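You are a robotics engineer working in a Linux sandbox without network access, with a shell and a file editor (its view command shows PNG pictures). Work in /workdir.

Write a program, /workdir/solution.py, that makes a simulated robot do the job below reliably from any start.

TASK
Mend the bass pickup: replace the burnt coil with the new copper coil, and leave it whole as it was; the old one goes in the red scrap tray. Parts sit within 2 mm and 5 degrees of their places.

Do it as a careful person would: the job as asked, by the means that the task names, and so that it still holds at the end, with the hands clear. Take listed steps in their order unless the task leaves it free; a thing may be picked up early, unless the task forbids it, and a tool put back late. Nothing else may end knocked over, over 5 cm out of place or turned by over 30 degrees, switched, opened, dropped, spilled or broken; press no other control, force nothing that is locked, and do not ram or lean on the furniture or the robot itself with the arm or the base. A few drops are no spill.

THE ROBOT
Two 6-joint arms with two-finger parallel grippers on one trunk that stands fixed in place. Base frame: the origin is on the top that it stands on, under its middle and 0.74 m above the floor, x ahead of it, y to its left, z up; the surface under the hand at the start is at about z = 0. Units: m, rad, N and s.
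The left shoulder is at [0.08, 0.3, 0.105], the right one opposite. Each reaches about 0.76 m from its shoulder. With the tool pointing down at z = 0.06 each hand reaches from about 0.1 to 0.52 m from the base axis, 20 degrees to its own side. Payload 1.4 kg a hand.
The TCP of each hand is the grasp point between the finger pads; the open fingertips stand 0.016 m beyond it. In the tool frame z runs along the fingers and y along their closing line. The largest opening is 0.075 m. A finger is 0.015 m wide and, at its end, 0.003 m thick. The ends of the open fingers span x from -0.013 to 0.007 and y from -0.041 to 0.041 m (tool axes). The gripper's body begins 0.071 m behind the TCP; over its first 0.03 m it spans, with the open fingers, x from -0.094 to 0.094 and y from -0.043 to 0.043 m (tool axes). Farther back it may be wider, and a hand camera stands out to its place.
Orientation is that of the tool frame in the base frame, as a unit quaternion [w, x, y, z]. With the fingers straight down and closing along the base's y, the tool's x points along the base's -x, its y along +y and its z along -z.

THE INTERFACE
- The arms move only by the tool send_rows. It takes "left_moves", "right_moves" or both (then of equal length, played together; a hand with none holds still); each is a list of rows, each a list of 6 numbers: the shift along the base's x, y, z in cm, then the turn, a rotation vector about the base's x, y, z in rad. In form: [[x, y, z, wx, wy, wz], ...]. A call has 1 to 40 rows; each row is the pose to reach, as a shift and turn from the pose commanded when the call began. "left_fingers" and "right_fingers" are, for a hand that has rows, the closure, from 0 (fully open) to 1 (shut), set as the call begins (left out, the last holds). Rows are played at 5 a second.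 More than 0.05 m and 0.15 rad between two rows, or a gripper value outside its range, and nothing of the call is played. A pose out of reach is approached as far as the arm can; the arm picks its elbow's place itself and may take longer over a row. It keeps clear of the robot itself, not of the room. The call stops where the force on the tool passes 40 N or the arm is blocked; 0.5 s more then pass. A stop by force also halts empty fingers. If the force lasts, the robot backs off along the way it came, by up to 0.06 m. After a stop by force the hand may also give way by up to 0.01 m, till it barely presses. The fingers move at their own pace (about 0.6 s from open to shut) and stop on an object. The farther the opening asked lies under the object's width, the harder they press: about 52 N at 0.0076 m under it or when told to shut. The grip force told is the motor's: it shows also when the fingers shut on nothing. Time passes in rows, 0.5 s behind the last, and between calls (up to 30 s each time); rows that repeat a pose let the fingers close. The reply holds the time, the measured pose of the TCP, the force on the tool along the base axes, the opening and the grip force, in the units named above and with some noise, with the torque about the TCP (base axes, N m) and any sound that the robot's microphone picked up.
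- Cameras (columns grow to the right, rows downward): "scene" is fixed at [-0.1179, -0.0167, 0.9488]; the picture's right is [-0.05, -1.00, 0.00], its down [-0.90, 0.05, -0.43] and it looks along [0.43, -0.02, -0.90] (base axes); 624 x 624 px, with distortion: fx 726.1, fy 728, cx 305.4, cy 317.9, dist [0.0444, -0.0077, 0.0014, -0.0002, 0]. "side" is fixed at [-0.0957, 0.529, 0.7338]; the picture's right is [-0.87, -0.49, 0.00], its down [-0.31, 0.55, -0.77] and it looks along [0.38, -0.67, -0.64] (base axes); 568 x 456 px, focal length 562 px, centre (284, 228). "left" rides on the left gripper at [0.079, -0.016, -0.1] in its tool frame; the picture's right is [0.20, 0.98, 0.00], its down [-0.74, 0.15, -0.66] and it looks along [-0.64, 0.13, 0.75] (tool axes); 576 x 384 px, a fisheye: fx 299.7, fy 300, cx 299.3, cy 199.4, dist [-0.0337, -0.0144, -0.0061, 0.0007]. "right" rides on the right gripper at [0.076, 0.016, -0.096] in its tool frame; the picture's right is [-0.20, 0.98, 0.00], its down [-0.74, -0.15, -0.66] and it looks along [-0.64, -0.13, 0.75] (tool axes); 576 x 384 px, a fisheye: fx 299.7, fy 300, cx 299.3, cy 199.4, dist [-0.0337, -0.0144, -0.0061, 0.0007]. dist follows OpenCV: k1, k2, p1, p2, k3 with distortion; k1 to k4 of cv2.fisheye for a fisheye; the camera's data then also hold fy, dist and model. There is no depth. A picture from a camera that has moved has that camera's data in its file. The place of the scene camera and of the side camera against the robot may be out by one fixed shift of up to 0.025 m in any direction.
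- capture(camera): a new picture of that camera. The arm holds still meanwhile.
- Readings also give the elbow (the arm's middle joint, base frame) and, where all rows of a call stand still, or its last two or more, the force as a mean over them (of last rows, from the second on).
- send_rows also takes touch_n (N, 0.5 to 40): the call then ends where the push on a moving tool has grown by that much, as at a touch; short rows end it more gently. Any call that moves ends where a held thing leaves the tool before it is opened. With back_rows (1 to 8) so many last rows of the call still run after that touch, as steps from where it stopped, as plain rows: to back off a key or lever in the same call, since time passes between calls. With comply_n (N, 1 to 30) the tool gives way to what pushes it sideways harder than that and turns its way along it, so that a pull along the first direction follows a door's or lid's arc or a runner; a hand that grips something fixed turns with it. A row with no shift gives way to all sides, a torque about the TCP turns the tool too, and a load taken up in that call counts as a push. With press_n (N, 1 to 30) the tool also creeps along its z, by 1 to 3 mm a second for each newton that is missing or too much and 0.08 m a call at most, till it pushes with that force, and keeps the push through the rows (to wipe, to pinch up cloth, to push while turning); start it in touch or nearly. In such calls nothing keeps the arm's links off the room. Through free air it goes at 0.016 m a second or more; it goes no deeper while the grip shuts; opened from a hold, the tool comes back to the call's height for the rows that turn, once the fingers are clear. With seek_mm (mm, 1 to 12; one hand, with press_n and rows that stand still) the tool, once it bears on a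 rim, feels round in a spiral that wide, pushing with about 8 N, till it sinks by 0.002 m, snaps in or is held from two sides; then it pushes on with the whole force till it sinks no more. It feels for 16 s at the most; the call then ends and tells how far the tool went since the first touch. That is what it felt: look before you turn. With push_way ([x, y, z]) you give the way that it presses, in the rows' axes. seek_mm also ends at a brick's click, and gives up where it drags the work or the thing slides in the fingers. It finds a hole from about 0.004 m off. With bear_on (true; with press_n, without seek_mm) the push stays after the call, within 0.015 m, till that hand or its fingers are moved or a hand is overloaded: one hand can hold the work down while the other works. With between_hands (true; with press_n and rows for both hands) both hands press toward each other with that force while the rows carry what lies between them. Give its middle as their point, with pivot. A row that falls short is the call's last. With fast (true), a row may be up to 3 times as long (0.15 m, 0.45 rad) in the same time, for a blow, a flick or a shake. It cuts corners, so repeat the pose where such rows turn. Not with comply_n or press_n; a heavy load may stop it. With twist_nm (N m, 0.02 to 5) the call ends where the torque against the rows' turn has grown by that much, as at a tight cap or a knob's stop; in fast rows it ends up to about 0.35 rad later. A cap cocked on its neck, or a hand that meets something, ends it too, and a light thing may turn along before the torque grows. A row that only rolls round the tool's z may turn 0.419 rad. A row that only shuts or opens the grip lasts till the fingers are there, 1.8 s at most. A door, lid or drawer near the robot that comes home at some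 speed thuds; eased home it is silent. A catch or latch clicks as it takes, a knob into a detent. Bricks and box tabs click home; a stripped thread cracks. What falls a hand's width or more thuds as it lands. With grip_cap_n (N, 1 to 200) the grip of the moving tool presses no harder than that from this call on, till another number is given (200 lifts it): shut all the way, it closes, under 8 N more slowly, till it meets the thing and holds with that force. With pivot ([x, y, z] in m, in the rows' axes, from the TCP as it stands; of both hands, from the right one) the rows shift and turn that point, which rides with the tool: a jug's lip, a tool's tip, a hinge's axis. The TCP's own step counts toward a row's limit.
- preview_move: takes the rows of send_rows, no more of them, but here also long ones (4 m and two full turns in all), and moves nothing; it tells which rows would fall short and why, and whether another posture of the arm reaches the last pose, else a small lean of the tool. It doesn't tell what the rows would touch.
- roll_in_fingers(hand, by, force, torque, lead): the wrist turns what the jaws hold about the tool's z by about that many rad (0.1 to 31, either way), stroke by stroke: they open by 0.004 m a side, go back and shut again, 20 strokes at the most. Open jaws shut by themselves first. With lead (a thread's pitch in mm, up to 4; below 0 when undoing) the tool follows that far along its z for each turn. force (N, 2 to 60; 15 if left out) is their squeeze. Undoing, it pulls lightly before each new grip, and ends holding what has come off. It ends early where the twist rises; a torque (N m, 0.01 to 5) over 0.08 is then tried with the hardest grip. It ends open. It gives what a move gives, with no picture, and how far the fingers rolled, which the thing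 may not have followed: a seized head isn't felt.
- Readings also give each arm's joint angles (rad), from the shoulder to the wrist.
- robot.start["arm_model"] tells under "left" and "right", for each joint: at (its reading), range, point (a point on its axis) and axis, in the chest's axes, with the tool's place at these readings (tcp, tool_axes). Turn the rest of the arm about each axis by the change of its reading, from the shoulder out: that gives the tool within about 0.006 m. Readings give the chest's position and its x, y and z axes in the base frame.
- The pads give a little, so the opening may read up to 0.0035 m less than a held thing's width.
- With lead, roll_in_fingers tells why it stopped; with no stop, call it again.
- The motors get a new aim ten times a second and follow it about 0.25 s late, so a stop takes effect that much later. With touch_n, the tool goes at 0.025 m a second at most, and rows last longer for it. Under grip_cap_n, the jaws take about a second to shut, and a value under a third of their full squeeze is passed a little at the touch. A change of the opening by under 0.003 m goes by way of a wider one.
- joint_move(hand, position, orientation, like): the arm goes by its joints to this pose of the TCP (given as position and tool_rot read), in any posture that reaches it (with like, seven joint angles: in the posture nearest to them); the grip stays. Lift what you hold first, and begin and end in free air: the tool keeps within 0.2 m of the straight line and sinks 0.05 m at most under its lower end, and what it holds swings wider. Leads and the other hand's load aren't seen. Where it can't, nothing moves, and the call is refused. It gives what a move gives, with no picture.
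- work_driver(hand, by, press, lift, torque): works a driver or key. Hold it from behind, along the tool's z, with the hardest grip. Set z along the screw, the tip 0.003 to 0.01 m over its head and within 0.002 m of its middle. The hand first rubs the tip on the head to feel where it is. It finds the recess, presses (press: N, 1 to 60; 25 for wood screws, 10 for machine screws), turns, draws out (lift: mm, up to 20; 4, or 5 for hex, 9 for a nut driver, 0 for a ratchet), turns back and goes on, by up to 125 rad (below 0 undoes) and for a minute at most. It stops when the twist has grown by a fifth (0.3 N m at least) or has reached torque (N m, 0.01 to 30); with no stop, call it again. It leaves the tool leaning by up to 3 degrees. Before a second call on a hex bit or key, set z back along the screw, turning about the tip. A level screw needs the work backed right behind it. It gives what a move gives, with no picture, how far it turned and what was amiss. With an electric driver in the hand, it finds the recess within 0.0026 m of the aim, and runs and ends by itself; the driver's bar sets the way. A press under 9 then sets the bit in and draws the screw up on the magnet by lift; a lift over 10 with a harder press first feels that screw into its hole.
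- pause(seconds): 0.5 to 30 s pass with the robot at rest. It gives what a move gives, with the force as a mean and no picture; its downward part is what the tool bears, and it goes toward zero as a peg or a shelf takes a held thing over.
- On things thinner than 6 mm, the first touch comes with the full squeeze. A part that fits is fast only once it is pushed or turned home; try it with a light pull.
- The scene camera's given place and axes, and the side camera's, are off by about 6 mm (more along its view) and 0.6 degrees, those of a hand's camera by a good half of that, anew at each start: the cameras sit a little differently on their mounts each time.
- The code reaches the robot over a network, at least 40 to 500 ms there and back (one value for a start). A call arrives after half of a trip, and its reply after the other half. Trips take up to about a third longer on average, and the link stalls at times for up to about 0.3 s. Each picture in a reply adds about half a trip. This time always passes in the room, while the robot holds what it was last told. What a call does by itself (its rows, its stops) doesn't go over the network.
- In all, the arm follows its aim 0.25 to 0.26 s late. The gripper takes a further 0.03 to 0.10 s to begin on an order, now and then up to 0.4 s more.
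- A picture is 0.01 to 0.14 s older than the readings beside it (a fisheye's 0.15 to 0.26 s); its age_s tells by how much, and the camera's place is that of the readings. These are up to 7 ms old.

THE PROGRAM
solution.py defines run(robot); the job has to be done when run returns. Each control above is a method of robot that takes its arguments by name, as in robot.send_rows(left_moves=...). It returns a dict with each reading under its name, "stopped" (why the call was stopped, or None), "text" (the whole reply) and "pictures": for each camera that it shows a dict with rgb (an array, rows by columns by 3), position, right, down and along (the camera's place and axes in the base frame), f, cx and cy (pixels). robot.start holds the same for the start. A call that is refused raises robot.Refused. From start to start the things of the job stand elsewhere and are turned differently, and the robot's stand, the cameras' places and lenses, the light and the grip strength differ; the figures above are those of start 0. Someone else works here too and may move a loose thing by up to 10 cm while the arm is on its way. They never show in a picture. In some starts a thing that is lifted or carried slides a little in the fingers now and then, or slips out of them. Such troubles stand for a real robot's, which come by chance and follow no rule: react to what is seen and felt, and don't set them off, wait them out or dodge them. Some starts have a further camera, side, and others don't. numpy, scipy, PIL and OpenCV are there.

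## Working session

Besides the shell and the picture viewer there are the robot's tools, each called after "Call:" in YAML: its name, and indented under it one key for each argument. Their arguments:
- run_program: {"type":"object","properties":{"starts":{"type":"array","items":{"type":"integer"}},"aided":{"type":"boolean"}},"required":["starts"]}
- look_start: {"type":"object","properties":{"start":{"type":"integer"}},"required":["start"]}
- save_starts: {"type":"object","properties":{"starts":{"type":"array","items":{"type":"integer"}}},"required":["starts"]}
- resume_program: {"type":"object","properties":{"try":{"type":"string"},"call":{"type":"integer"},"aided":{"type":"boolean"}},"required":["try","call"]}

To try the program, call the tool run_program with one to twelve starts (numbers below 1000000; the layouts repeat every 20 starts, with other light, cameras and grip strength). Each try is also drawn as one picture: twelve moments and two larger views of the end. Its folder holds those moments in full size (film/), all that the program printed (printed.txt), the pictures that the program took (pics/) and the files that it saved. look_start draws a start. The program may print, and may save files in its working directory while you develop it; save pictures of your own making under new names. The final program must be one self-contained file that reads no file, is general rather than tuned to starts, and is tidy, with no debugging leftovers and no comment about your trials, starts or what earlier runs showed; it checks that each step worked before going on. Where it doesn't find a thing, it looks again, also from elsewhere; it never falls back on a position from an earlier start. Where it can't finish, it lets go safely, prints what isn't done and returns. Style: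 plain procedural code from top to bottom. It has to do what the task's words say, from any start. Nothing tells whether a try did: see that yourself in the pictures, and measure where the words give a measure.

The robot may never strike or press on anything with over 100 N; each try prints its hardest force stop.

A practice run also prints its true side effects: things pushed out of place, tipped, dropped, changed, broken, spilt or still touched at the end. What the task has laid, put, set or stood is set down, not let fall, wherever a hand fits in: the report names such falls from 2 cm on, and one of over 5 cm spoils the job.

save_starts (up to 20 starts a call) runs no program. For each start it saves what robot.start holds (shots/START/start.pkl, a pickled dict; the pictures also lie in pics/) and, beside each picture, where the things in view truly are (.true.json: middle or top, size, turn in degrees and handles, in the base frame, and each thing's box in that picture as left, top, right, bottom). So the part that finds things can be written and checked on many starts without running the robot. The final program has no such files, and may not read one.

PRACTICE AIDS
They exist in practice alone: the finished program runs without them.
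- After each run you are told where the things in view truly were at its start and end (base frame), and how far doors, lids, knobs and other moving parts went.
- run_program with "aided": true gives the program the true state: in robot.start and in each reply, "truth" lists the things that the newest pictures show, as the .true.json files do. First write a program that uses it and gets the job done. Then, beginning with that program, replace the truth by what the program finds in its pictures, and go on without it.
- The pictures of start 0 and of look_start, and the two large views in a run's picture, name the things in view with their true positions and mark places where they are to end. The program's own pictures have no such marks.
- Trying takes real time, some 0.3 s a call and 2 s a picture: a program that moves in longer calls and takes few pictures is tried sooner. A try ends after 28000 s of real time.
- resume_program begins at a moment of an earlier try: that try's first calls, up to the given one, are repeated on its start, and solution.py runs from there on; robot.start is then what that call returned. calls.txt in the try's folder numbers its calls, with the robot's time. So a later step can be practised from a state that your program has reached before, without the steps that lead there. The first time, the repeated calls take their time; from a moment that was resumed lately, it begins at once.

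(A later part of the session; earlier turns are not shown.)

```bash
cd /workdir && cat src/e_look.py
```

```text
# ---------------------------------------------------------------- what is where
# Each thing's pose is where it was last seen or laid. stack lists the parts on the pins.

PARTS = [BURNT, COPPER, SCREEN, WHITE, COVER]
ON_TABLE = np.array([8, 8, 1.5, 0.6 * DEG, 0.6 * DEG, 5 * DEG])
ON_PINS = np.array([1, 1, 2, 0.7 * DEG, 1.5 * DEG, DEG])
LOOSE = np.array([8, 8, 8, 6 * DEG, 8 * DEG, 6 * DEG])
ROUGH = np.array([20, 20, 20, 5 * DEG, 5 * DEG, 8 * DEG])
HEADINGS = np.arange(0, 180, 4) * DEG
TABLE_MIDDLE = (260, -130)
LOOKOUTS = [(170, -230), (330, -330), (380, -170), (330, -10), (190, 30), (230, -400)]
stack = []


class Unfinished(Exception):
    """The job cannot go on."""


def is_in(thing, things):
    return any(thing is other for other in things)


def seat_of(part, height=None):
    """A part's pose on the pins, or with its foot at a given height above them."""
    turned = END_FOR_END if HOLDER.reversed and part.keyed else np.eye(4)
    return HOLDER.pose @ frame((0, 0, part.seat if height is None else height)) @ turned


def bodies_near(thing, holder=None):
    """What may hide a thing: the pins, the parts on them and the part in the hand."""
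    holder = HOLDER.pose if holder is None else holder
    bodies = []
    if arm.held is not None and thing is not arm.held:
        bodies.append(apply(arm.tool @ arm.grip, arm.held.body))
    if thing is HOLDER and holder is not None:
        bodies += [apply(holder, part.body + [0, 0, part.seat]) for part in stack]
        bodies += [apply(holder, pin) for pin in PINS]
    elif is_in(thing, stack) and thing.seat + thing.height < PIN_TOP - 5:
        bodies += [apply(holder, np.maximum(pin, [-99, -99, thing.seat + thing.face + 3])) for pin in PINS]
    return bodies


def floor_at(points, handled):
    """How high the known things but the one being handled stand under these points; -inf over bare table."""
    bodies = [apply(HOLDER.pose, body) for body in HOLDER_BODIES] + [apply(TRAY.pose, body) for body in TRAY_BODIES]
    bodies += [apply(part.pose, part.body) for part in PARTS if part is not handled]
    heights = np.full(points.shape[:-1], -np.inf)
    for body in bodies:
        sides = ConvexHull(body[:, :2]).equations
        over = (points[..., :2] @ sides[:, :2].T + sides[:, 2]).max(-1) < 1.5
        heights[over] = np.maximum(heights[over], body[:, 2].max())
    return heights


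def is_occupied(thing, pose):
    """Whether another loose part lies where this one seems to be, so that it is the other that was seen."""
    loose = [part for part in PARTS if not is_in(part, [arm.held, *stack])]
    return is_in(thing, loose) and any((np.abs(offset_of(other.pose, pose)[:3]) < [65, 6, max(6, other.height - 3)]).all()
                                       for other in loose if other is not thing)


def clearance(tools, gap, handled):
    """How far the hand stays above the known things at each of these poses of the tool."""
    points = np.array([apply(tool, hand_points(gap)) for tool in tools])
    return (points[..., 2] - floor_at(points, handled)).min(1)


def look():
    picture = arm.robot.capture(camera="right")["pictures"]["right"]
    view = new_view(picture, arm.tool @ arm.mount)
    view.hidden = [apply(arm.tool, body) for body in finger_bodies(arm.gap)]
    return view


def best_fit(view, thing, guesses, spread):
    """The best fit of a thing near one of the guesses: its score in outline and colour, and its pose."""
    fits = [(0, None)]
    for guess in guesses:
        pose = guess
        for reaches in ((7, 5, 3), (3, 2, 1.5)):
            bodies = bodies_near(thing, pose if thing is HOLDER else None)
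            pose, share = fit_pose(view, thing, pose, guess, spread, bodies, reaches)
        if thing.keyed:
            turned, other = fit_pose(view, thing, pose @ END_FOR_END, guess @ END_FOR_END, spread, bodies, (2, 1.5))
            pose, share = (turned, other) if other > share else (pose, share)
        if not is_occupied(thing, pose):
            fits.append((share * (1 if thing is arm.held else colour_share(view, thing, pose, bodies)), pose))
    return max(fits, key=lambda fit: fit[0])


def recognise(view, thing, guesses, spread, least=0.55):
    """A thing's pose near one of the guesses; None where it fits at none."""
    score, pose = best_fit(view, thing, guesses, spread)
    return pose if score > least else None


def sight(view, thing, centre, radius, spread=ON_TABLE, least=0.55):
    """Search a picture for a thing that lies on the table within radius of centre."""
    return recognise(view, thing, search(view, thing, centre, radius, HEADINGS, 0, bodies_near(None)), spread, least)


def askew_guesses(view, part, centre):
    """Poses in which a part may lean against a known thing or lie on top of it."""
    face = frame((0, 0, part.face))
    return [pose @ face @ frame(turn=(roll * DEG, pitch * DEG, 0)) @ inv(face)
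            for z in (0, 10, 21, 35, 50) for pose in search(view, part, centre, 90, HEADINGS, z, count=2)
            if z == 0 or floor_at(apply(pose, part.body * [1.1, 1.5, 1]), part).max() > z - 15
            for roll in (-25, 0, 25) for pitch in ((-12, 0, 12) if roll else (-24, -12, 0, 12, 24))]


def facing(pose):
    """Of a thing's two ends, the pose with x toward the one that the wrist turns to more easily."""
    return min((pose, pose @ END_FOR_END), key=lambda T: abs(joints_for(T @ OVER)[5]))


def above(pose, height):
    """The tool pointing down over a thing, along its length."""
    return level(*pose[:2, 3], height, heading_of(facing(pose))) @ OVER


def overlooking(pose, height=115, turn=0):
    """The tool's pose that brings a thing well into the hand camera's picture, seen along it or turned."""
    return above(level(*pose[:3, 3], heading_of(pose) + turn), height) @ frame((25, 0, 0))


def holding():
    """Whether the part is still between the fingers; if not, it is noted where it was lost."""
    if arm.held is not None and not -4 < arm.gap - arm.held.width < 2:
        print(f"The {arm.held.name} is not in the fingers.")
        arm.held.pose, arm.held = arm.tool @ arm.grip, None
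    return arm.held is not None


def headroom(tool):
    """How much higher the tool has to be to travel. A part is carried low, and raised only over the pins."""
    if arm.held is None:
        return 72 + FINGERTIP - tool[2, 3]
    x, y, z = apply(inv(HOLDER.pose) @ tool @ arm.grip, arm.held.body).T
    distance = np.hypot(np.maximum(np.abs(x) - 43, 0), y).min()
    return np.clip(PIN_TOP + 22 - distance, 38, PIN_TOP + 7) - z.min()


def route_to(goal, extra=0):
    start, end = arm.joints, joints_for(goal)
    count = int(max(norm(goal[:3, 3] - arm.tool[:3, 3]) / 19, np.abs(end - start).max() / 0.115)) + 1
    poses = []
    for share in np.linspace(0, 1, count + 1):
        pose = tool_at(start + share * (end - start))
        pose[:3, 3] = arm.tool[:3, 3] + share * (goal[:3, 3] - arm.tool[:3, 3])
        pose[2, 3] += max(0, headroom(pose)) + extra
        poses.append(pose)
    return path_through([poses[0], *poses, poses[-1], goal, goal])


def travel(goal):
    """Up to a safe height, across, and down to a pose. False if it is not reached, or a part is lost on the way."""
    loaded = arm.held is not None
    for extra in (0, 30, 0):
        follow(route_to(goal, extra))
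        if loaded and not holding():
            return False
        if not arm.stopped:
            return True
        inward = TABLE_MIDDLE - arm.tool[:2, 3]
        if arm.fell_short and norm(goal[:2, 3] - arm.tool[:2, 3]) > 30:
            glide(frame((*(40 * inward / norm(inward)), 0)) @ arm.tool, learn=False)
    return False


def can_travel(goal):
    """Whether the arm reaches a pose, clear of the robot's own body."""
    if not reachable(goal):
        return False
    rows = rows_for(arm.command, route_to(goal)[::-3][::-1])
    return "fall short" not in arm.robot.preview_move(right_moves=rows)["text"]


def on_bare_table(view, thing, centre, radius):
    """Where a picture shows a thing with table around it, which tells it from the drawings on the leaflet."""
    pose = sight(view, thing, centre, radius, ROUGH * [1, 1, 1, 0.2, 0.2, 1], 0.35)
    if pose is None:
        return None
    rim = box_points(-thing.length / 2, thing.length / 2, thing.width / 2 + 14, 0, 0)
    return pose if likeness(view, colours_at(view, project(view, [rim], pose)), None).mean() > 0.15 else None


def hints(thing):
    """Places where a thing may be, from the overhead camera and from looking around with the hand."""
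    for lookout in [None] + LOOKOUTS:
        if lookout is not None:
            travel(level(*lookout, 140, swing_to(lookout) + np.pi) @ OVER)
            yield on_bare_table(look(), thing, lookout, 200)
        picture = arm.robot.capture(camera="scene")["pictures"]["scene"]
        yield on_bare_table(new_view(picture, given_place(picture)), thing, TABLE_MIDDLE, 330)


def find(thing, spread=ON_TABLE):
    """Find a thing on the table and see it from straight above. True if it is found."""
    for hint in hints(thing):
        if hint is not None and reachable(above(hint, 60)):
            travel(overlooking(hint))
            pose = sight(look(), thing, hint[:2, 3], 120, spread)
            if pose is not None:
                thing.pose = pose
                return True
    return False


def need(thing, spread=ON_TABLE):
    if not find(thing, spread):
        raise Unfinished(f"the {thing.name} was not found")


def calibrate():
    """Find the holder, and from several views of it and of the fingers the arm's and the camera's errors."""
    need(HOLDER, ROUGH)
    HOLDER.pose = facing(HOLDER.pose)
    given, mounts, views = arm.mount, [], []
    for x, y, z, turn in ((10, 0, 125, 0), (10, -90, 125, 0), (-10, -30, 115, -70), (-20, -10, 115, -130),
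                          (0, 70, 120, -40), (10, 0, 100, 0)):
        goal = level(*HOLDER.pose[:2, 3], 0, heading_of(HOLDER.pose)) @ level(x, y, z, turn * DEG) @ OVER
        if not reachable(goal @ frame((0, 0, 30))):
            continue
        travel(goal)
        view = look()
        guesses = search(view, HOLDER, HOLDER.pose[:2, 3], 35, heading_of(HOLDER.pose) + np.arange(-9, 10, 3) * DEG, count=2)
        pose = recognise(view, HOLDER, guesses, ROUGH, 0.6)
        if pose is None:
            continue
        views.append((arm.joints, inv(view.place) @ pose))
        mount, share = fit_mount(view, arm.gap, given)
        if share > 0.6:
            mounts.append(offset_of(given, mount))
            middle = np.median(mounts, axis=0)
            arm.mount = given @ frame(middle[:3], middle[3:])

        def misses(unknown):
            holder = level(*unknown[5:7], 0, unknown[7])
            seen = [offset_of(holder, kinematics(joints + np.r_[0, unknown[:5]])[0] @ arm.mount @ place) for joints, place in views]
            return np.r_[(np.array(seen) / [1, 1, 0.6, 0.012, 0.008, 0.005]).ravel(), unknown[:5] / [0.03, 0.03, 0.05, 0.05, 0.08]]

        unknown = least_squares(misses, np.r_[arm.offsets[1:], HOLDER.pose[:2, 3], heading_of(HOLDER.pose)], loss="soft_l1").x
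        arm.offsets = np.r_[0, unknown[:5]]
        arm.tool = tool_at(arm.joints)
        HOLDER.pose = level(*unknown[5:7], 0, unknown[7])
    if len(views) < 3 or not mounts:
        raise Unfinished("the hand camera could not be calibrated on the holder")


def see_holder(view):
    """Refit the holder, which takes up the arm's error in this posture. True if it is seen."""
    guess, spread = level(*HOLDER.pose[:2, 3], 0, heading_of(HOLDER.pose)), np.array([4, 4, 1.5, 0.3 * DEG, 0.3 * DEG, DEG])
    pose = recognise(view, HOLDER, [guess], spread, 0.65)
    if pose is None:
        guesses = search(view, HOLDER, guess[:2, 3], 15, heading_of(guess) + np.array([-2, 0, 2]) * DEG, bodies=bodies_near(HOLDER))
        pose = recognise(view, HOLDER, guesses, spread, 0.5)
    if pose is not None:
        HOLDER.pose = pose
    return pose is not None


def see_held(view):
    """Refit the part in the hand, which may have slid or swung between the pads. True if it is seen."""
    part, spread = arm.held, np.array([3, 0.6, 2, 0.7 * DEG, 3 * DEG, 0.8 * DEG])
    pitch = np.arctan2(arm.grip[2, 0], abs(arm.grip[0, 0]))
    ends = np.eye(4) if arm.grip[0, 0] > 0 else END_FOR_END
    grip = frame(arm.grip[:3, 3] * [1, 0, 1]) @ OVER @ ends @ frame(turn=(0, pitch, 0))
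    pose = recognise(view, part, [arm.tool @ grip], spread, 0.7)
    if pose is None:
        guesses = [arm.tool @ frame((x, 0, z)) @ grip @ frame(turn=(0, turn * DEG, 0))
                   for x in (0, -6, 6) for z in (0, 5) for turn in (0, -9, 9)]
        pose = recognise(view, part, guesses, spread * [1.5, 1, 1.5, 1, 2, 1], 0.45)
    if pose is not None:
        arm.grip = inv(arm.tool) @ pose
    return pose is not None


def is_flat(part):
    return abs(part.pose[2, 3]) < 7 and tilt_of(part.pose) < 3 * DEG


def see_loose(view, part, centre):
    """Refit a part that is off the pins, or find it on the table around centre. True if it is seen."""
    pose = recognise(view, part, [part.pose], ON_TABLE if is_flat(part) else LOOSE, 0.6)
    if pose is None and not part.sideways:
        pose = sight(view, part, centre, 110, least=0.57)
    if pose is not None:
        part.pose = pose
    return pose is not None


def see_surroundings(part):
    """From above a loose part, see where it and the other loose parts near it lie now."""
    centre = part.pose[:2, 3]
    travel(overlooking(part.pose, 95))
    view = look()
    for other in PARTS:
        if not is_in(other, stack) and norm(other.pose[:2, 3] - centre) < 180:
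            see_loose(view, other, centre)


def lying_fits(view, part, guess, spread, least):
    """Score, attitude and pose of each good fit of a part, in any attitude, near the poses that guess() gives.

    The plain outline of a part on its side fits many things, so it counts for less.
    """
    fits = []
    for attitude in part.attitudes:
        set_attitude(part, attitude)
        score, pose = best_fit(view, part, guess(), spread)
        score *= 0.7 if part.sideways else 1
        if (score > least and apply(pose, part.body)[:, 2].min() > -6
                and not (part.sideways and shows_holes(view, pose, [(y, part.face) for y in range(-6, 7, 3)]))):
            fits.append((score, attitude, pose))
    return fits


def adopt(part, fits):
    """Give a part the attitude and pose of the best of these fits. False if there is none."""
    if fits:
        _, attitude, part.pose = max(fits, key=lambda fit: fit[0])
        set_attitude(part, attitude)
    return bool(fits)


def is_certain(fits):
    return any(score > 0.65 and not attitude["sideways"] for score, attitude, _ in fits)


def nearby_fits(view, part, centre):
    """The good fits of a part around a place, flat on the table or askew."""
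    fits = lying_fits(view, part, lambda: search(view, part, centre, 110, HEADINGS), ON_TABLE, 0.56)
    if not is_certain(fits):
        askew = lying_fits(view, part, lambda: askew_guesses(view, part, centre), LOOSE, 0.54)
        fits += [(0.9 * score, *rest) for score, *rest in askew]
    return fits


def is_seated(part):
    miss = offset_of(seat_of(part), aligned(part.pose, seat_of(part)))
    return norm(miss[:2]) < 2 and abs(miss[2]) < 1.8 and norm(miss[3:]) < 2.5 * DEG


def is_where_laid(view, part, last):
    """Whether a part is seen at its last place, be it on the pins or on the table."""
    if norm(last[:2, 3] - HOLDER.pose[:2, 3]) < 40:
        set_attitude(part, part.attitudes[0])
        stack.append(part)
        seen = recognise(view, part, [seat_of(part)], ON_PINS, 0.5) if see_holder(view) else None
        if seen is not None:
            part.pose = aligned(seen, last)
            if is_seated(part):
                return True
        stack.pop()
    return adopt(part, lying_fits(view, part, lambda: [last], ON_TABLE if last[2, 3] < 8 else LOOSE, 0.58))


def locate(part):
    """With the hand empty, see where and how a part lies now: near its last place, or anywhere."""
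    last, fits = part.pose, []
    if is_in(part, stack):
        stack.pop()
    if is_where_laid(look(), part, last):
        return
    for turn in (0, 50, -50):
        travel(overlooking(last, 95, turn * DEG))
        view = look()
        if is_where_laid(view, part, last):
            return
        fits += nearby_fits(view, part, last[:2, 3])
        if is_certain(fits):
            break
    if adopt(part, fits):
        return
    for attitude in part.attitudes:
        set_attitude(part, attitude)
        if find(part):
            return
    raise Unfinished(f"the {part.name} was not found")


def free_spots(view, near, heading):
    """Poses in this view with bare table under a part and the open fingers, the nearest and roomiest first."""
    cell, half = 2.5, 110
    colours, valid = plan_view(view, near, half, 0, cell, bodies_near(None))
    grid = near + np.stack(np.meshgrid(*[np.arange(-half, half + 1) * cell] * 2), -1)
    bare = cv2.medianBlur((valid & (likeness(view, colours, None) > 0.4)).astype(np.uint8), 3)
    bare[floor_at(grid, arm.held) > 0] = 0
    x, y = np.tensordot(level(0, 0, 0, -heading)[:2, :2], np.meshgrid(*[np.arange(-32, 33) * cell] * 2), 1)
    free, roomy = [cv2.erode(bare, ((np.abs(x) < 54) & (np.abs(y) < width)).astype(np.uint8), borderValue=0)[::3, ::3] > 0
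                   for width in (36, 58)]
    grid = grid[::3, ::3]
    for robot_part, distance in (((0, 0), 150), (arm.points[0, :2], 190), (arm.points[0, :2] * [1, -1], 290)):
        free &= norm(grid - robot_part, axis=2) > distance
    cost = norm(grid - near, axis=2) - 70 * roomy
    return [level(*place, 0, heading) for place in grid[free][cost[free].argsort()]]
```

```bash
cd /workdir && cat src/f_job.py
```

```text
# ---------------------------------------------------------------- handling the parts

def grip_on(part, pose, lean=0):
    """The tool's pose for gripping a part, with the camera over the x end of pose; it may lean toward an end."""
    middle = level(*apply(pose, (0, 0, part.height / 2)), heading_of(pose))
    height = part.height / 2 - part.bite + FINGERTIP + 8 * abs(lean)
    return middle @ frame((-30 * lean, 0, height)) @ OVER @ frame(turn=(0, lean, 0))


def ways_to_grip(part, pose):
    """A part's pose and the same turned end for end, first the one in which it can go on the pins."""
    if not part.keyed:
        pose = facing(pose)
    elif HOLDER.reversed:
        pose = pose @ END_FOR_END
    return [pose, pose @ END_FOR_END]


def choose_grip(part):
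    """The way and the lean in which the hand gets at a loose part clear of the robot's own body."""
    ways = ways_to_grip(part, part.pose)
    for way in ways:
        if can_travel(grip_on(part, way)):
            return way, 0
    for way in ways:
        leans = [lean for lean in np.arange(-24, 25, 4) * DEG if can_travel(grip_on(part, way, lean))]
        if leans:
            return way, np.median(sorted(leans, key=abs)[:3])
    raise Unfinished(f"the {part.name} is out of reach")


def hovering(grip, part):
    """The pose over a grip in which the fingers are clear of the part and of the things around it."""
    around = [grip @ frame((0, y, 0)) for y in (-12, 0, 12)]
    return raised(grip, max(part.bite + 20, 6 - clearance(around, part.width + 20, part).min()))


def lower_to(goal, pace=6):
    """Move down to a pose. False if something is in the way."""
    glide(goal, pace, learn=False)
    return not arm.stopped and arm.tool[2, 3] < goal[2, 3] + 7


def roomy_grip(part, grip):
    """The nearest grip along a part at which both fingers get down beside it, and their opening; or None."""
    options = [(x, y, -z, spare) for x in (0, -14, 14, -28, 28) for z in (0, 2)
               for y, spare in ((0, 20), (-3, 16), (3, 16), (0, 11), (-1.5, 9), (1.5, 9))]
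    for *shift, spare in sorted(options, key=lambda option: np.abs(option) @ [1, 1, 10, -1.5]):
        if clearance([grip @ frame(shift)], part.width + spare, part)[0] > 0.3:
            return grip @ frame(shift), part.width + spare
    return None


def nudge(part):
    """Push a part that lies too close to something into the open: by an end, or the screen from inside its channel."""
    grip = grip_on(part, facing(part.pose))
    ends = apply(inv(grip) @ part.pose, [(x, 0, part.height / 2) for x in (-part.length / 2, part.length / 2)])
    pushes = [((x + np.sign(x) * 13, 0, min(z + 2, grip[2, 3] - 2) - FINGERTIP), (-np.sign(x) * along, across, 0))
              for x, _, z in ends for along, across in ((42, 24), (42, -24), (48, 0), (78, 0), (108, 0))
              if abs(across) < 2 * part.width]
    if part is SCREEN and not part.toppled:
        pushes = [((0, 0, -1), (0, side * (35 if is_flat(part) else 12), 0)) for side in (1, -1)]
    options = []
    for start, shift in pushes:
        stroke = [grip @ frame(start + share * np.array(shift)) for share in np.linspace(0, 1, 5)]
        after = [grip @ frame(shift * np.array([0.9, 0.7, 0]) + [x, 0, 0]) for x in (-28, 28)]
        merit = (np.minimum(clearance(stroke, 0, part), 2).mean() - norm(shift) / 200
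                 + np.minimum(clearance(after, part.width + 20, part), 2).max())
        options.append((merit if reachable(stroke[0]) and reachable(stroke[-1]) else -np.inf, stroke))
    stroke = max(options, key=lambda option: option[0])[1]
    set_fingers(0)
    if travel(hovering(stroke[0], part)) and lower_to(stroke[0]):
        follow(path_through(stroke, pace=4), learn=False)
        part.pose = frame(stroke[-1][:3, 3] - stroke[0][:3, 3]) @ part.pose
    glide(hovering(arm.tool, part))


def held_pose():
    return arm.tool @ arm.grip


def approach_on_pins(part):
    """Hover over the top part on the pins. Returns the tool's pose to grip it, or None if it is not seen there."""
    travel(raised(grip_on(part, HOLDER.pose), PIN_TOP + 12 - part.height + part.bite))
    view = look()
    seen = recognise(view, part, [seat_of(part)], ON_PINS, 0.4) if see_holder(view) else None
    if seen is None:
        return None
    if part is WHITE and not HOLDER.known:
        HOLDER.reversed, HOLDER.known = (inv(HOLDER.pose) @ seen)[0, 0] < 0, True
    part.pose = aligned(seat_of(part), seen)
    return grip_on(part, aligned(part.pose, HOLDER.pose))


def approach_loose(part):
    """Hover over a loose part, following it if it has been moved. Returns the tool's pose to grip it, or None."""
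    for _ in range(4):
        see_surroundings(part)
        way, lean = choose_grip(part)
        travel(hovering(grip_on(part, way, lean), part))
        view, last = look(), part.pose
        if not see_loose(view, part, last[:2, 3]):
            if is_parked(part):
                find(part)
            return None
        moved = offset_of(way, aligned(part.pose, way))
        if norm(moved[:2]) < 8 and abs(moved[5]) < 8 * DEG and not (part.keyed and part.pose[:3, 0] @ last[:3, 0] < 0):
            break
    else:
        return None
    room = roomy_grip(part, grip_on(part, aligned(part.pose, way), lean))
    if room is None:
        nudge(part)
        return None
    grip, opening = room
    if opening < arm.gap - 3:
        set_fingers(opening)
    if norm(grip[:2, 3] - arm.tool[:2, 3]) > 12:
        glide(hovering(grip, part))
    return grip


def take(part):
    """Grip a part and lift it clear. Returns a view of it in the hand, or None if it is not there."""
    set_fingers(part.width + 20)
    goal = approach_on_pins(part) if is_in(part, stack) else approach_loose(part)
    if goal is None:
        return None
    for height, pace, tolerance in ((part.bite + 6, 10, 2.5), (0, 6, 1.3)):
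        if not lower_to(raised(goal, height), pace):
            glide(hovering(arm.tool, part))
            return None
        settle(raised(goal, height), tolerance)
    set_fingers(0)
    arm.held, arm.grip = part, inv(arm.tool) @ part.pose
    if holding():
        if is_in(part, stack):
            stack.pop()
        glide(raised(goal, max(20, headroom(goal))), pace=6, learn=False)
    if holding():
        view = look()
        if see_held(view):
            return view
    return None


def let_go():
    part = arm.held
    part.pose, arm.held = held_pose(), None
    send([arm.joints])
    set_fingers(part.width + 20)
    glide(raised(arm.tool, part.bite + 18))


def set_down(pose):
    """Carry the part in the hand to a pose on a surface and lay it there. True if it was laid."""
    if not travel(raised(pose, 12) @ inv(arm.grip)):
        return False
    see_held(look())
    glide(raised(aligned(pose, held_pose()), -2) @ inv(arm.grip), pace=4, learn=False)
    if not holding() or held_pose()[2, 3] > pose[2, 3] + 5:
        return False
    let_go()
    return True


def held_by_wrong_end():
    return arm.held.keyed and (arm.grip[0, 0] < 0) != HOLDER.reversed


def lay_aside(view):
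    """Lay the part near the holder, so that it can then be gripped as it goes on the pins. True if it was laid."""
    part, near = arm.held, HOLDER.pose[:2, 3]
    turns = [0]
    if held_by_wrong_end():
        near, turns = (near + arm.tool[:2, 3]) / 2, sorted(arm.joints[5] + np.array([-90, 90]) * DEG, key=abs)
    for turn in turns:
        for spot in free_spots(view, near, heading_of(held_pose()) + turn)[:150]:
            grips = spot @ inv(arm.grip), grip_on(part, ways_to_grip(part, spot)[0])
            if all(reachable(raised(grip, 50), margin=0.1) for grip in grips):
                return set_down(spot)
    return False


def roll_upright(view):
    """Set a toppled part, held with its top toward +y, on its edge and pull it over. True if it was let go.

    The screen is only tipped a little and not pulled, so that it can fall on its plate but not on its rims.
    """
    part, near = arm.held, HOLDER.pose[:2, 3]
    tilt, spare, pull = (17, 20, frame((0, 0, 25))) if part is SCREEN else (45, 5, frame((0, -45, 8)))
    tilted = frame((0, part.width / 2, -1.5), (tilt * DEG, 0, 0)) @ frame((0, part.width / 2, 0))
    for turn in (-90, -130, -50, -170, -10):
        for spot in free_spots(view, near, swing_to(near) + turn * DEG)[:240:3]:
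            goal, end = spot @ tilted @ inv(arm.grip), spot @ pull @ tilted @ inv(arm.grip)
            if (reachable(raised(grip_on(part, facing(spot)), 60), margin=0.1)
                    and clearance([goal, end], arm.gap + 6, part).min() > 4 and can_travel(goal) and can_travel(end)):
                if not travel(raised(goal, 12)):
                    return False
                glide(goal, pace=4, learn=False)
                part.pose, arm.held = spot, None
                set_fingers(part.width + spare)
                glide(end, pace=3, learn=False)
                travel(overlooking(spot, 95))
                return True
    return False


def park(view, lay=lay_aside):
    """Lay the part in the hand on a bare place of the table, looking around for one if need be."""
    for x, y in ((-110, 0), (0, -80), (0, 80), (110, 0), (-110, -80), (0, 0)):
        if lay(view) or not holding():
            return
        travel(level(*apply(HOLDER.pose, (x, y, 0))[:2], 85, heading_of(HOLDER.pose)) @ OVER)
        if not holding():
            return
        view = look()
    raise Unfinished(f"there is no room for the {arm.held.name}")


def top_direction(part, origin):
    """Where the top of a toppled part faces: the cover shows it by its holes, the others fell away from origin."""
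    if part is not COVER:
        return part.pose[:3, 3] - origin
    travel(overlooking(part.pose, 88, 90 * DEG))
    view = look()
    seen = sight(view, part, part.pose[:2, 3], 25, LOOSE)
    pose = part.pose if seen is None else seen
    pose = pose if (inv(pose) @ view.place)[1, 3] > 0 else pose @ END_FOR_END
    near_side = [(part.width / 2, part.height / 2 + z) for z in (-3, 0, 3)]
    return pose[:3, 1] * (1 if shows_holes(view, pose, near_side) else -1)


def stand_up(part, origin):
    top = top_direction(part, origin)
    across = part.pose[:3, 1] * np.sign(part.pose[:3, 1] @ top)
    view = take(part)
    if view is not None:
        if held_pose()[:3, 1] @ across < 0:
            arm.grip = arm.grip @ END_FOR_END
        park(view, roll_upright)


def scrap(view):
    """Lay the part in the hand along the middle of the tray."""
    for _ in range(4):
        if not travel(overlooking(TRAY.pose, 64)):
            return
        last, seen = TRAY.pose, sight(look(), TRAY, TRAY.pose[:2, 3], 110, least=0.5)
        if seen is None:
            need(TRAY)
            continue
        TRAY.pose = seen
        if norm(seen[:2, 3] - last[:2, 3]) < 15:
            set_down(aligned(level(*TRAY.pose[:2, 3], TRAY_FLOOR, heading_of(TRAY.pose)), held_pose()))
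            return


def over_pins(height, x=0, y=0):
    """The tool's pose that holds the part in line with the pins, its foot at this height."""
    ends = END_FOR_END if arm.grip[0, 0] < 0 else np.eye(4)
    return HOLDER.pose @ frame((x, y, height)) @ ends @ inv(arm.grip)


def foot_height():
    return (inv(HOLDER.pose) @ held_pose())[2, 3]


def see_both():
    view = look()
    return holding() and see_holder(view) and see_held(view)


def line_up(height):
    """Steer the part in the hand by sight till its holes are over the pins."""
    for _ in range(4):
        if not see_both():
            return False
        miss = offset_of(over_pins(height) @ arm.grip, held_pose())
        if abs(miss[0]) < 0.6 and abs(miss[1]) + 30 * abs(miss[5]) < 0.7 and abs(miss[2]) < 1.6 and norm(miss[3:5]) < 1.2 * DEG:
            break
        settle(over_pins(height), 0.45)
    return holding()


def slide_down(part):
    """Lower the part along the pins in stages, circling where it catches. True if it went all the way."""
    for low in [*np.arange(PIN_TOP - 5, part.seat + 4, -9), part.seat - 3]:
        enough = max(low + 2.8, part.seat + 1.6)
        sway([over_pins(height) for height in np.linspace(foot_height(), low, 4)[1:]])
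        if holding() and foot_height() > enough:
            circle = [(1.3 * np.cos(angle), 1.3 * np.sin(angle)) for angle in np.arange(8) * 45 * DEG]
            sway([over_pins(low - 2, x, y) for x, y in circle + [(0, 0)]])
        if not holding() or foot_height() > enough + 1.5:
            return False
    return True


def fit(view):
    """Put the part in the hand on the pins. One that is held askew or by the wrong end is laid down for a new grip."""
    part, hover = arm.held, PIN_TOP + 3
    if held_by_wrong_end() or tilt_of(arm.grip @ OVER) > 7 * DEG or abs(arm.grip[0, 3]) > 12:
        park(view)
        return
    for _ in range(4):
        if not travel(over_pins(hover + 2)) or not line_up(hover):
            return
        if slide_down(part) and see_both() and foot_height() < part.seat + 3:
            let_go()
        if not holding():
            return
        glide(over_pins(hover + 2), pace=4, learn=False)
        if not holding():
            return


def is_parked(part):
    return not is_in(part, stack) and not part.toppled and is_flat(part)


def is_scrapped(part):
    corners = apply(inv(TRAY.pose) @ part.pose, part.body)
    return (np.abs(corners[:, :2]) < [TRAY.length / 2, TRAY.width / 2]).all() and corners[:, 2].min() < TRAY.height / 2


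def is_fitted(part):
    return is_in(part, stack) and (not part.keyed or part.pose[:3, 0] @ seat_of(part)[:3, 0] > 0)


def bring(part, put, is_there):
    """Take a part and put it away until it is seen to be there."""
    origin = part.pose[:3, 3]
    for _ in range(12):
        if part.toppled and part is not BURNT:
            stand_up(part, origin)
        elif not is_there(part):
            origin = part.pose[:3, 3]
            view = take(part)
            if view is not None:
                put(view)
        if holding():
            park(look())
        if arm.gap < part.width + 15:
            set_fingers(part.width + 20)
        locate(part)
        if is_there(part):
            return
    raise Unfinished(f"the {part.name} could not be brought to its place")


def withdraw(home):
    """Lay down what is still in the hand and move it clear."""
    try:
        if holding():
            park(look())
    except Unfinished:
        if holding():
            glide(raised(arm.tool, -held_pose()[2, 3]), pace=4, learn=False, touch_n=8)
            let_go()
    set_fingers(75)
    travel(home)


def run(robot):
    start_arm(robot)
    arm.mount, arm.held = inv(arm.tool) @ given_place(robot.start["pictures"]["right"]), None
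    home = raised(arm.tool, 20)
    HOLDER.pose = None
    HOLDER.reversed = HOLDER.known = False
    stack[:] = [BURNT, SCREEN, WHITE, COVER]
    steps = [(part, park, is_parked, f"lift off the {part.name}") for part in (COVER, WHITE, SCREEN)]
    steps += [(BURNT, scrap, is_scrapped, "lay the burnt coil in the scrap tray")]
    steps += [(part, fit, is_fitted, f"fit the {part.name}") for part in (COPPER, SCREEN, WHITE, COVER)]
    steps += [(BURNT, scrap, is_scrapped, "see that the burnt coil is still in the tray")]
    try:
        calibrate()
        for part in stack:
            part.pose = seat_of(part)
        need(TRAY)
        need(COPPER)
        while steps:
            bring(*steps[0][:3])
            steps.pop(0)
        print("The pickup is mended and the burnt coil is in the scrap tray.")
    except (Unfinished, robot.Refused) as reason:
        print(f"Stopped: {reason}. Not done: {', '.join(step[3] for step in steps)}.")
    try:
        withdraw(home)
    except (Unfinished, robot.Refused) as reason:
        print(f"The hand could not be moved clear: {reason}.")
```

```bash
cd /workdir && cp -r src /tmp/src_ctx8 && python3 dev/build.py dev/trace.py && cat dev/build.py && cat dev/trace.py && cat dev/sum.sh dev/final_truth.py
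```

```text
import sys,glob
# usage: build.py [extra dev files appended]
s=''.join(open(f).read() if i==0 or open(f).read().startswith('\n\n') else '\n\n'+open(f).read() for i,f in enumerate(sorted(glob.glob('/workdir/src/[a-z]_*.py'))))
for f in sys.argv[1:]: s+='\n\n'+open(f).read()
open('/workdir/solution.py','w').write(s)
# ---- development wrapper: logs to trace.txt / trace.pkl
import pickle as _pk, functools as _ft, traceback as _tb
np.set_printoptions(precision=2,suppress=True,linewidth=220)
_T=SimpleNamespace(depth=0,calls=0,lines=[],fits=[],time=0,truth=None,views={},robot=None)
def _log(*a): _T.lines.append(f'{_T.calls:3d} '+' '*_T.depth+' '.join(str(x) for x in a))
def _p(T): return 'None' if T is None else '(%.1f %.1f %.1f h%.1f t%.1f)'%(*T[:3,3],heading_of(T)/DEG,min(tilt_of(T),np.pi-tilt_of(T))/DEG)
def _o(o): return '[%.2f %.2f %.2f | %.1f %.1f %.1f]'%(*o[:3],*(o[3:]/DEG))
def _fmt(x):
    if isinstance(x,SimpleNamespace): return getattr(x,'name','view')
    if isinstance(x,np.ndarray) and x.shape==(4,4): return _p(x)
    if isinstance(x,float): return '%.1f'%x
    if callable(x): return x.__name__
    return str(x)[:40]
class _Robot:
    def __init__(s,r): s.r=r; s.start=r.start; s.Refused=r.Refused
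    def __getattr__(s,n):
        def f(**k):
            _T.calls+=1; r=getattr(s.r,n)(**k)
            if r.get('truth'): _T.truth=r['truth']
            if n=='send_rows':
                _T.time=r['time'];_T.F=r['right_wrist_force']
                if r['stopped']: _log('STOPPED',r['stopped'])
                t=r['text'].lower()
                for w in ('sound','out of reach'):
                    if w in t: _log('TEXT',[l for l in r['text'].split('\n') if w in l.lower()]); break
            if n=='preview_move' and 'fall short' in r['text']: _log('PREVIEW',r['text'][28:130])
            if n=='capture': _T.lastpic=(_T.calls,k['camera'])
            return r
        return f
def _wrap(name,after=None):
    if name not in globals(): return
    f=globals()[name]
    @_ft.wraps(f)
    def g(*a,**k):
        if after is None: _log('>',name,*[_fmt(x) for x in a])
        _T.depth+=after is None
        try: r=f(*a,**k)
        finally: _T.depth-=after is None
        if after: after(r,*a,**k)
        elif r is not None and not isinstance(r,SimpleNamespace): _log('<',name,_fmt(r))
        return r
    globals()[name]=g
def _tr(thing):
    key={'holder':'cover','scrap tray':'red scrap','white coil':'white','steel screen':'screen'}.get(thing.name,thing.name)
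    for t in _T.truth or []:
        if key in t['name'] and thing is not HOLDER and 'centre' in t: return f"true {[round(c*1000) for c in t['centre']]} {t['yaw']} {t['tilt']}"
    return ''
_scores=[]
def _att(t): return [a['outline'] is t.outline for a in t.attitudes].index(True) if hasattr(t,'attitudes') else 0
def _fit(r,view,thing,*a,**k): _scores.append(r[1])
def _col(r,*a,**k): _scores.append(-r-1e-9)
def _rec(r,view,thing,guesses,spread,*a,**k):
    r=r[1] if r[0]>0.3 else None
    sc=[];
    for i,v in enumerate(_scores):
        if v<0: sc.append('/'.join('%d'%(abs(x)*100) for x in _scores[max(0,i-(2 if thing.keyed else 1)):i+1]))
    _scores.clear()
    extra=''
    if r is not None and thing is not HOLDER and HOLDER.pose is not None and norm(r[:2,3]-HOLDER.pose[:2,3])<15:
        o=offset_of(HOLDER.pose,r if (inv(HOLDER.pose)@r)[0,0]>0 else r@END_FOR_END);extra='rel'+_o(o)
    if r is not None and thing is arm.held: extra+=' grip'+_o(offset_of(OVER,inv(arm.tool)@(r if (inv(arm.tool)@r)[0,0]>0 else r@END_FOR_END)))
    _log('see',thing.name+'*'*_att(thing),'pic',view.pic[0],_p(r),' '.join(sorted(sc,key=lambda s:-max(map(int,s.split('/')[:-1]))*int(s.split('/')[-1]))[:3]),extra,_tr(thing))
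    _T.fits.append(dict(pic=view.pic,thing=thing.name,toppled=_att(thing),pose=r,guesses=list(guesses)[:3],spread=spread,place=view.place,hidden=view.hidden,bodies=bodies_near(thing,r if thing is HOLDER else None),tool=arm.tool,joints=arm.joints,gap=arm.gap,held=arm.held and arm.held.name,stack=[p.name for p in stack],holder=HOLDER.pose,truth=_T.truth))
def _nv(r,*a): r.pic=_T.lastpic
def _sw(r,poses,*a,**k): _log('sway',_o(offset_of(poses[-1]@OVER,arm.tool@OVER)),'F',_T.F)
def _gl(r,goal,*a,**k): _log('move',_p(goal),_o(offset_of(goal@OVER,arm.tool@OVER)),'gap %.1f t %.0f'%(arm.gap,_T.time))
_wrap('fit_pose',_fit);_wrap('colour_share',_col);_wrap('best_fit',_rec);_wrap('new_view',_nv);_wrap('sway',_sw);_wrap('glide',_gl);_wrap('travel',_gl)
_wrap('lower_to',lambda r,*a,**k: r or _log('BLOCKED'))
_wrap('set_fingers',lambda r,o:_log('fingers %.0f -> %.1f'%(o,arm.gap)))
_wrap('fit_mount',lambda r,*a:_log('mount',r[0][:3,3],'%.2f'%r[1]))
for _n in 'calibrate find take set_down park line_up slide_down fit choose_grip scrap locate bring withdraw stand_up roll_upright nudge top_direction'.split(): _wrap(_n)
_print=print
def print(*a): _log('PRINT',*a); _print(*a)
_run=run
def run(robot):
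    try: _run(_Robot(robot))
    except Exception: _log(_tb.format_exc()); _print(_tb.format_exc()[-600:])
    _log('offsets',arm.offsets*1000,'play',arm.play*1000,'mount',arm.mount[:3,3])
    open('trace.txt','w').write('\n'.join(_T.lines)+'\n'); _pk.dump(_T.fits,open('trace.pkl','wb'))
#!/bin/bash
# sum.sh run... : one-paragraph summary of events per run
for r in "$@"; do echo "== $r"; grep -E "INJECT|STOPPED|BLOCKED|PRINT|Traceback|> stand_up|> nudge|< roll_upright True|> find (cover|white|steel|burnt)|> bring|< slide_down False" /workdir/runs/$r/trace.txt | sed -E 's/ +/ /g; s/^ //; s/stopped in row [0-9]+ \(right hand\): //; s/> bring //; s/ is_[a-z]*//; s/ (coil|steel)//g; s/\] \[.*/]/' | awk '{k=$2 $3 $4 $5; if (k==p) {n++; next}; if(n) printf "(x%d) ", n+1; n=0; p=k; printf "%s | ", substr($0,1,40)}'; echo; done
import pickle,sys,glob
for run in sorted(glob.glob('/workdir/runs/'+sys.argv[1]+'*')):
    last={}
    for f in pickle.load(open(run+'/trace.pkl','rb')):
        for t in f['truth'] or []:
            for k in ('copper','screen','white','cover','burnt'):
                if k in t['name'] and 'centre' in t: last[k]=(*[round(c*1000) for c in t['centre']],int(t['yaw']),t['tilt'])
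    print(run.split('/')[-1],' '.join(f'{k}{v}' for k,v in sorted(last.items())).replace(', ',','))
```

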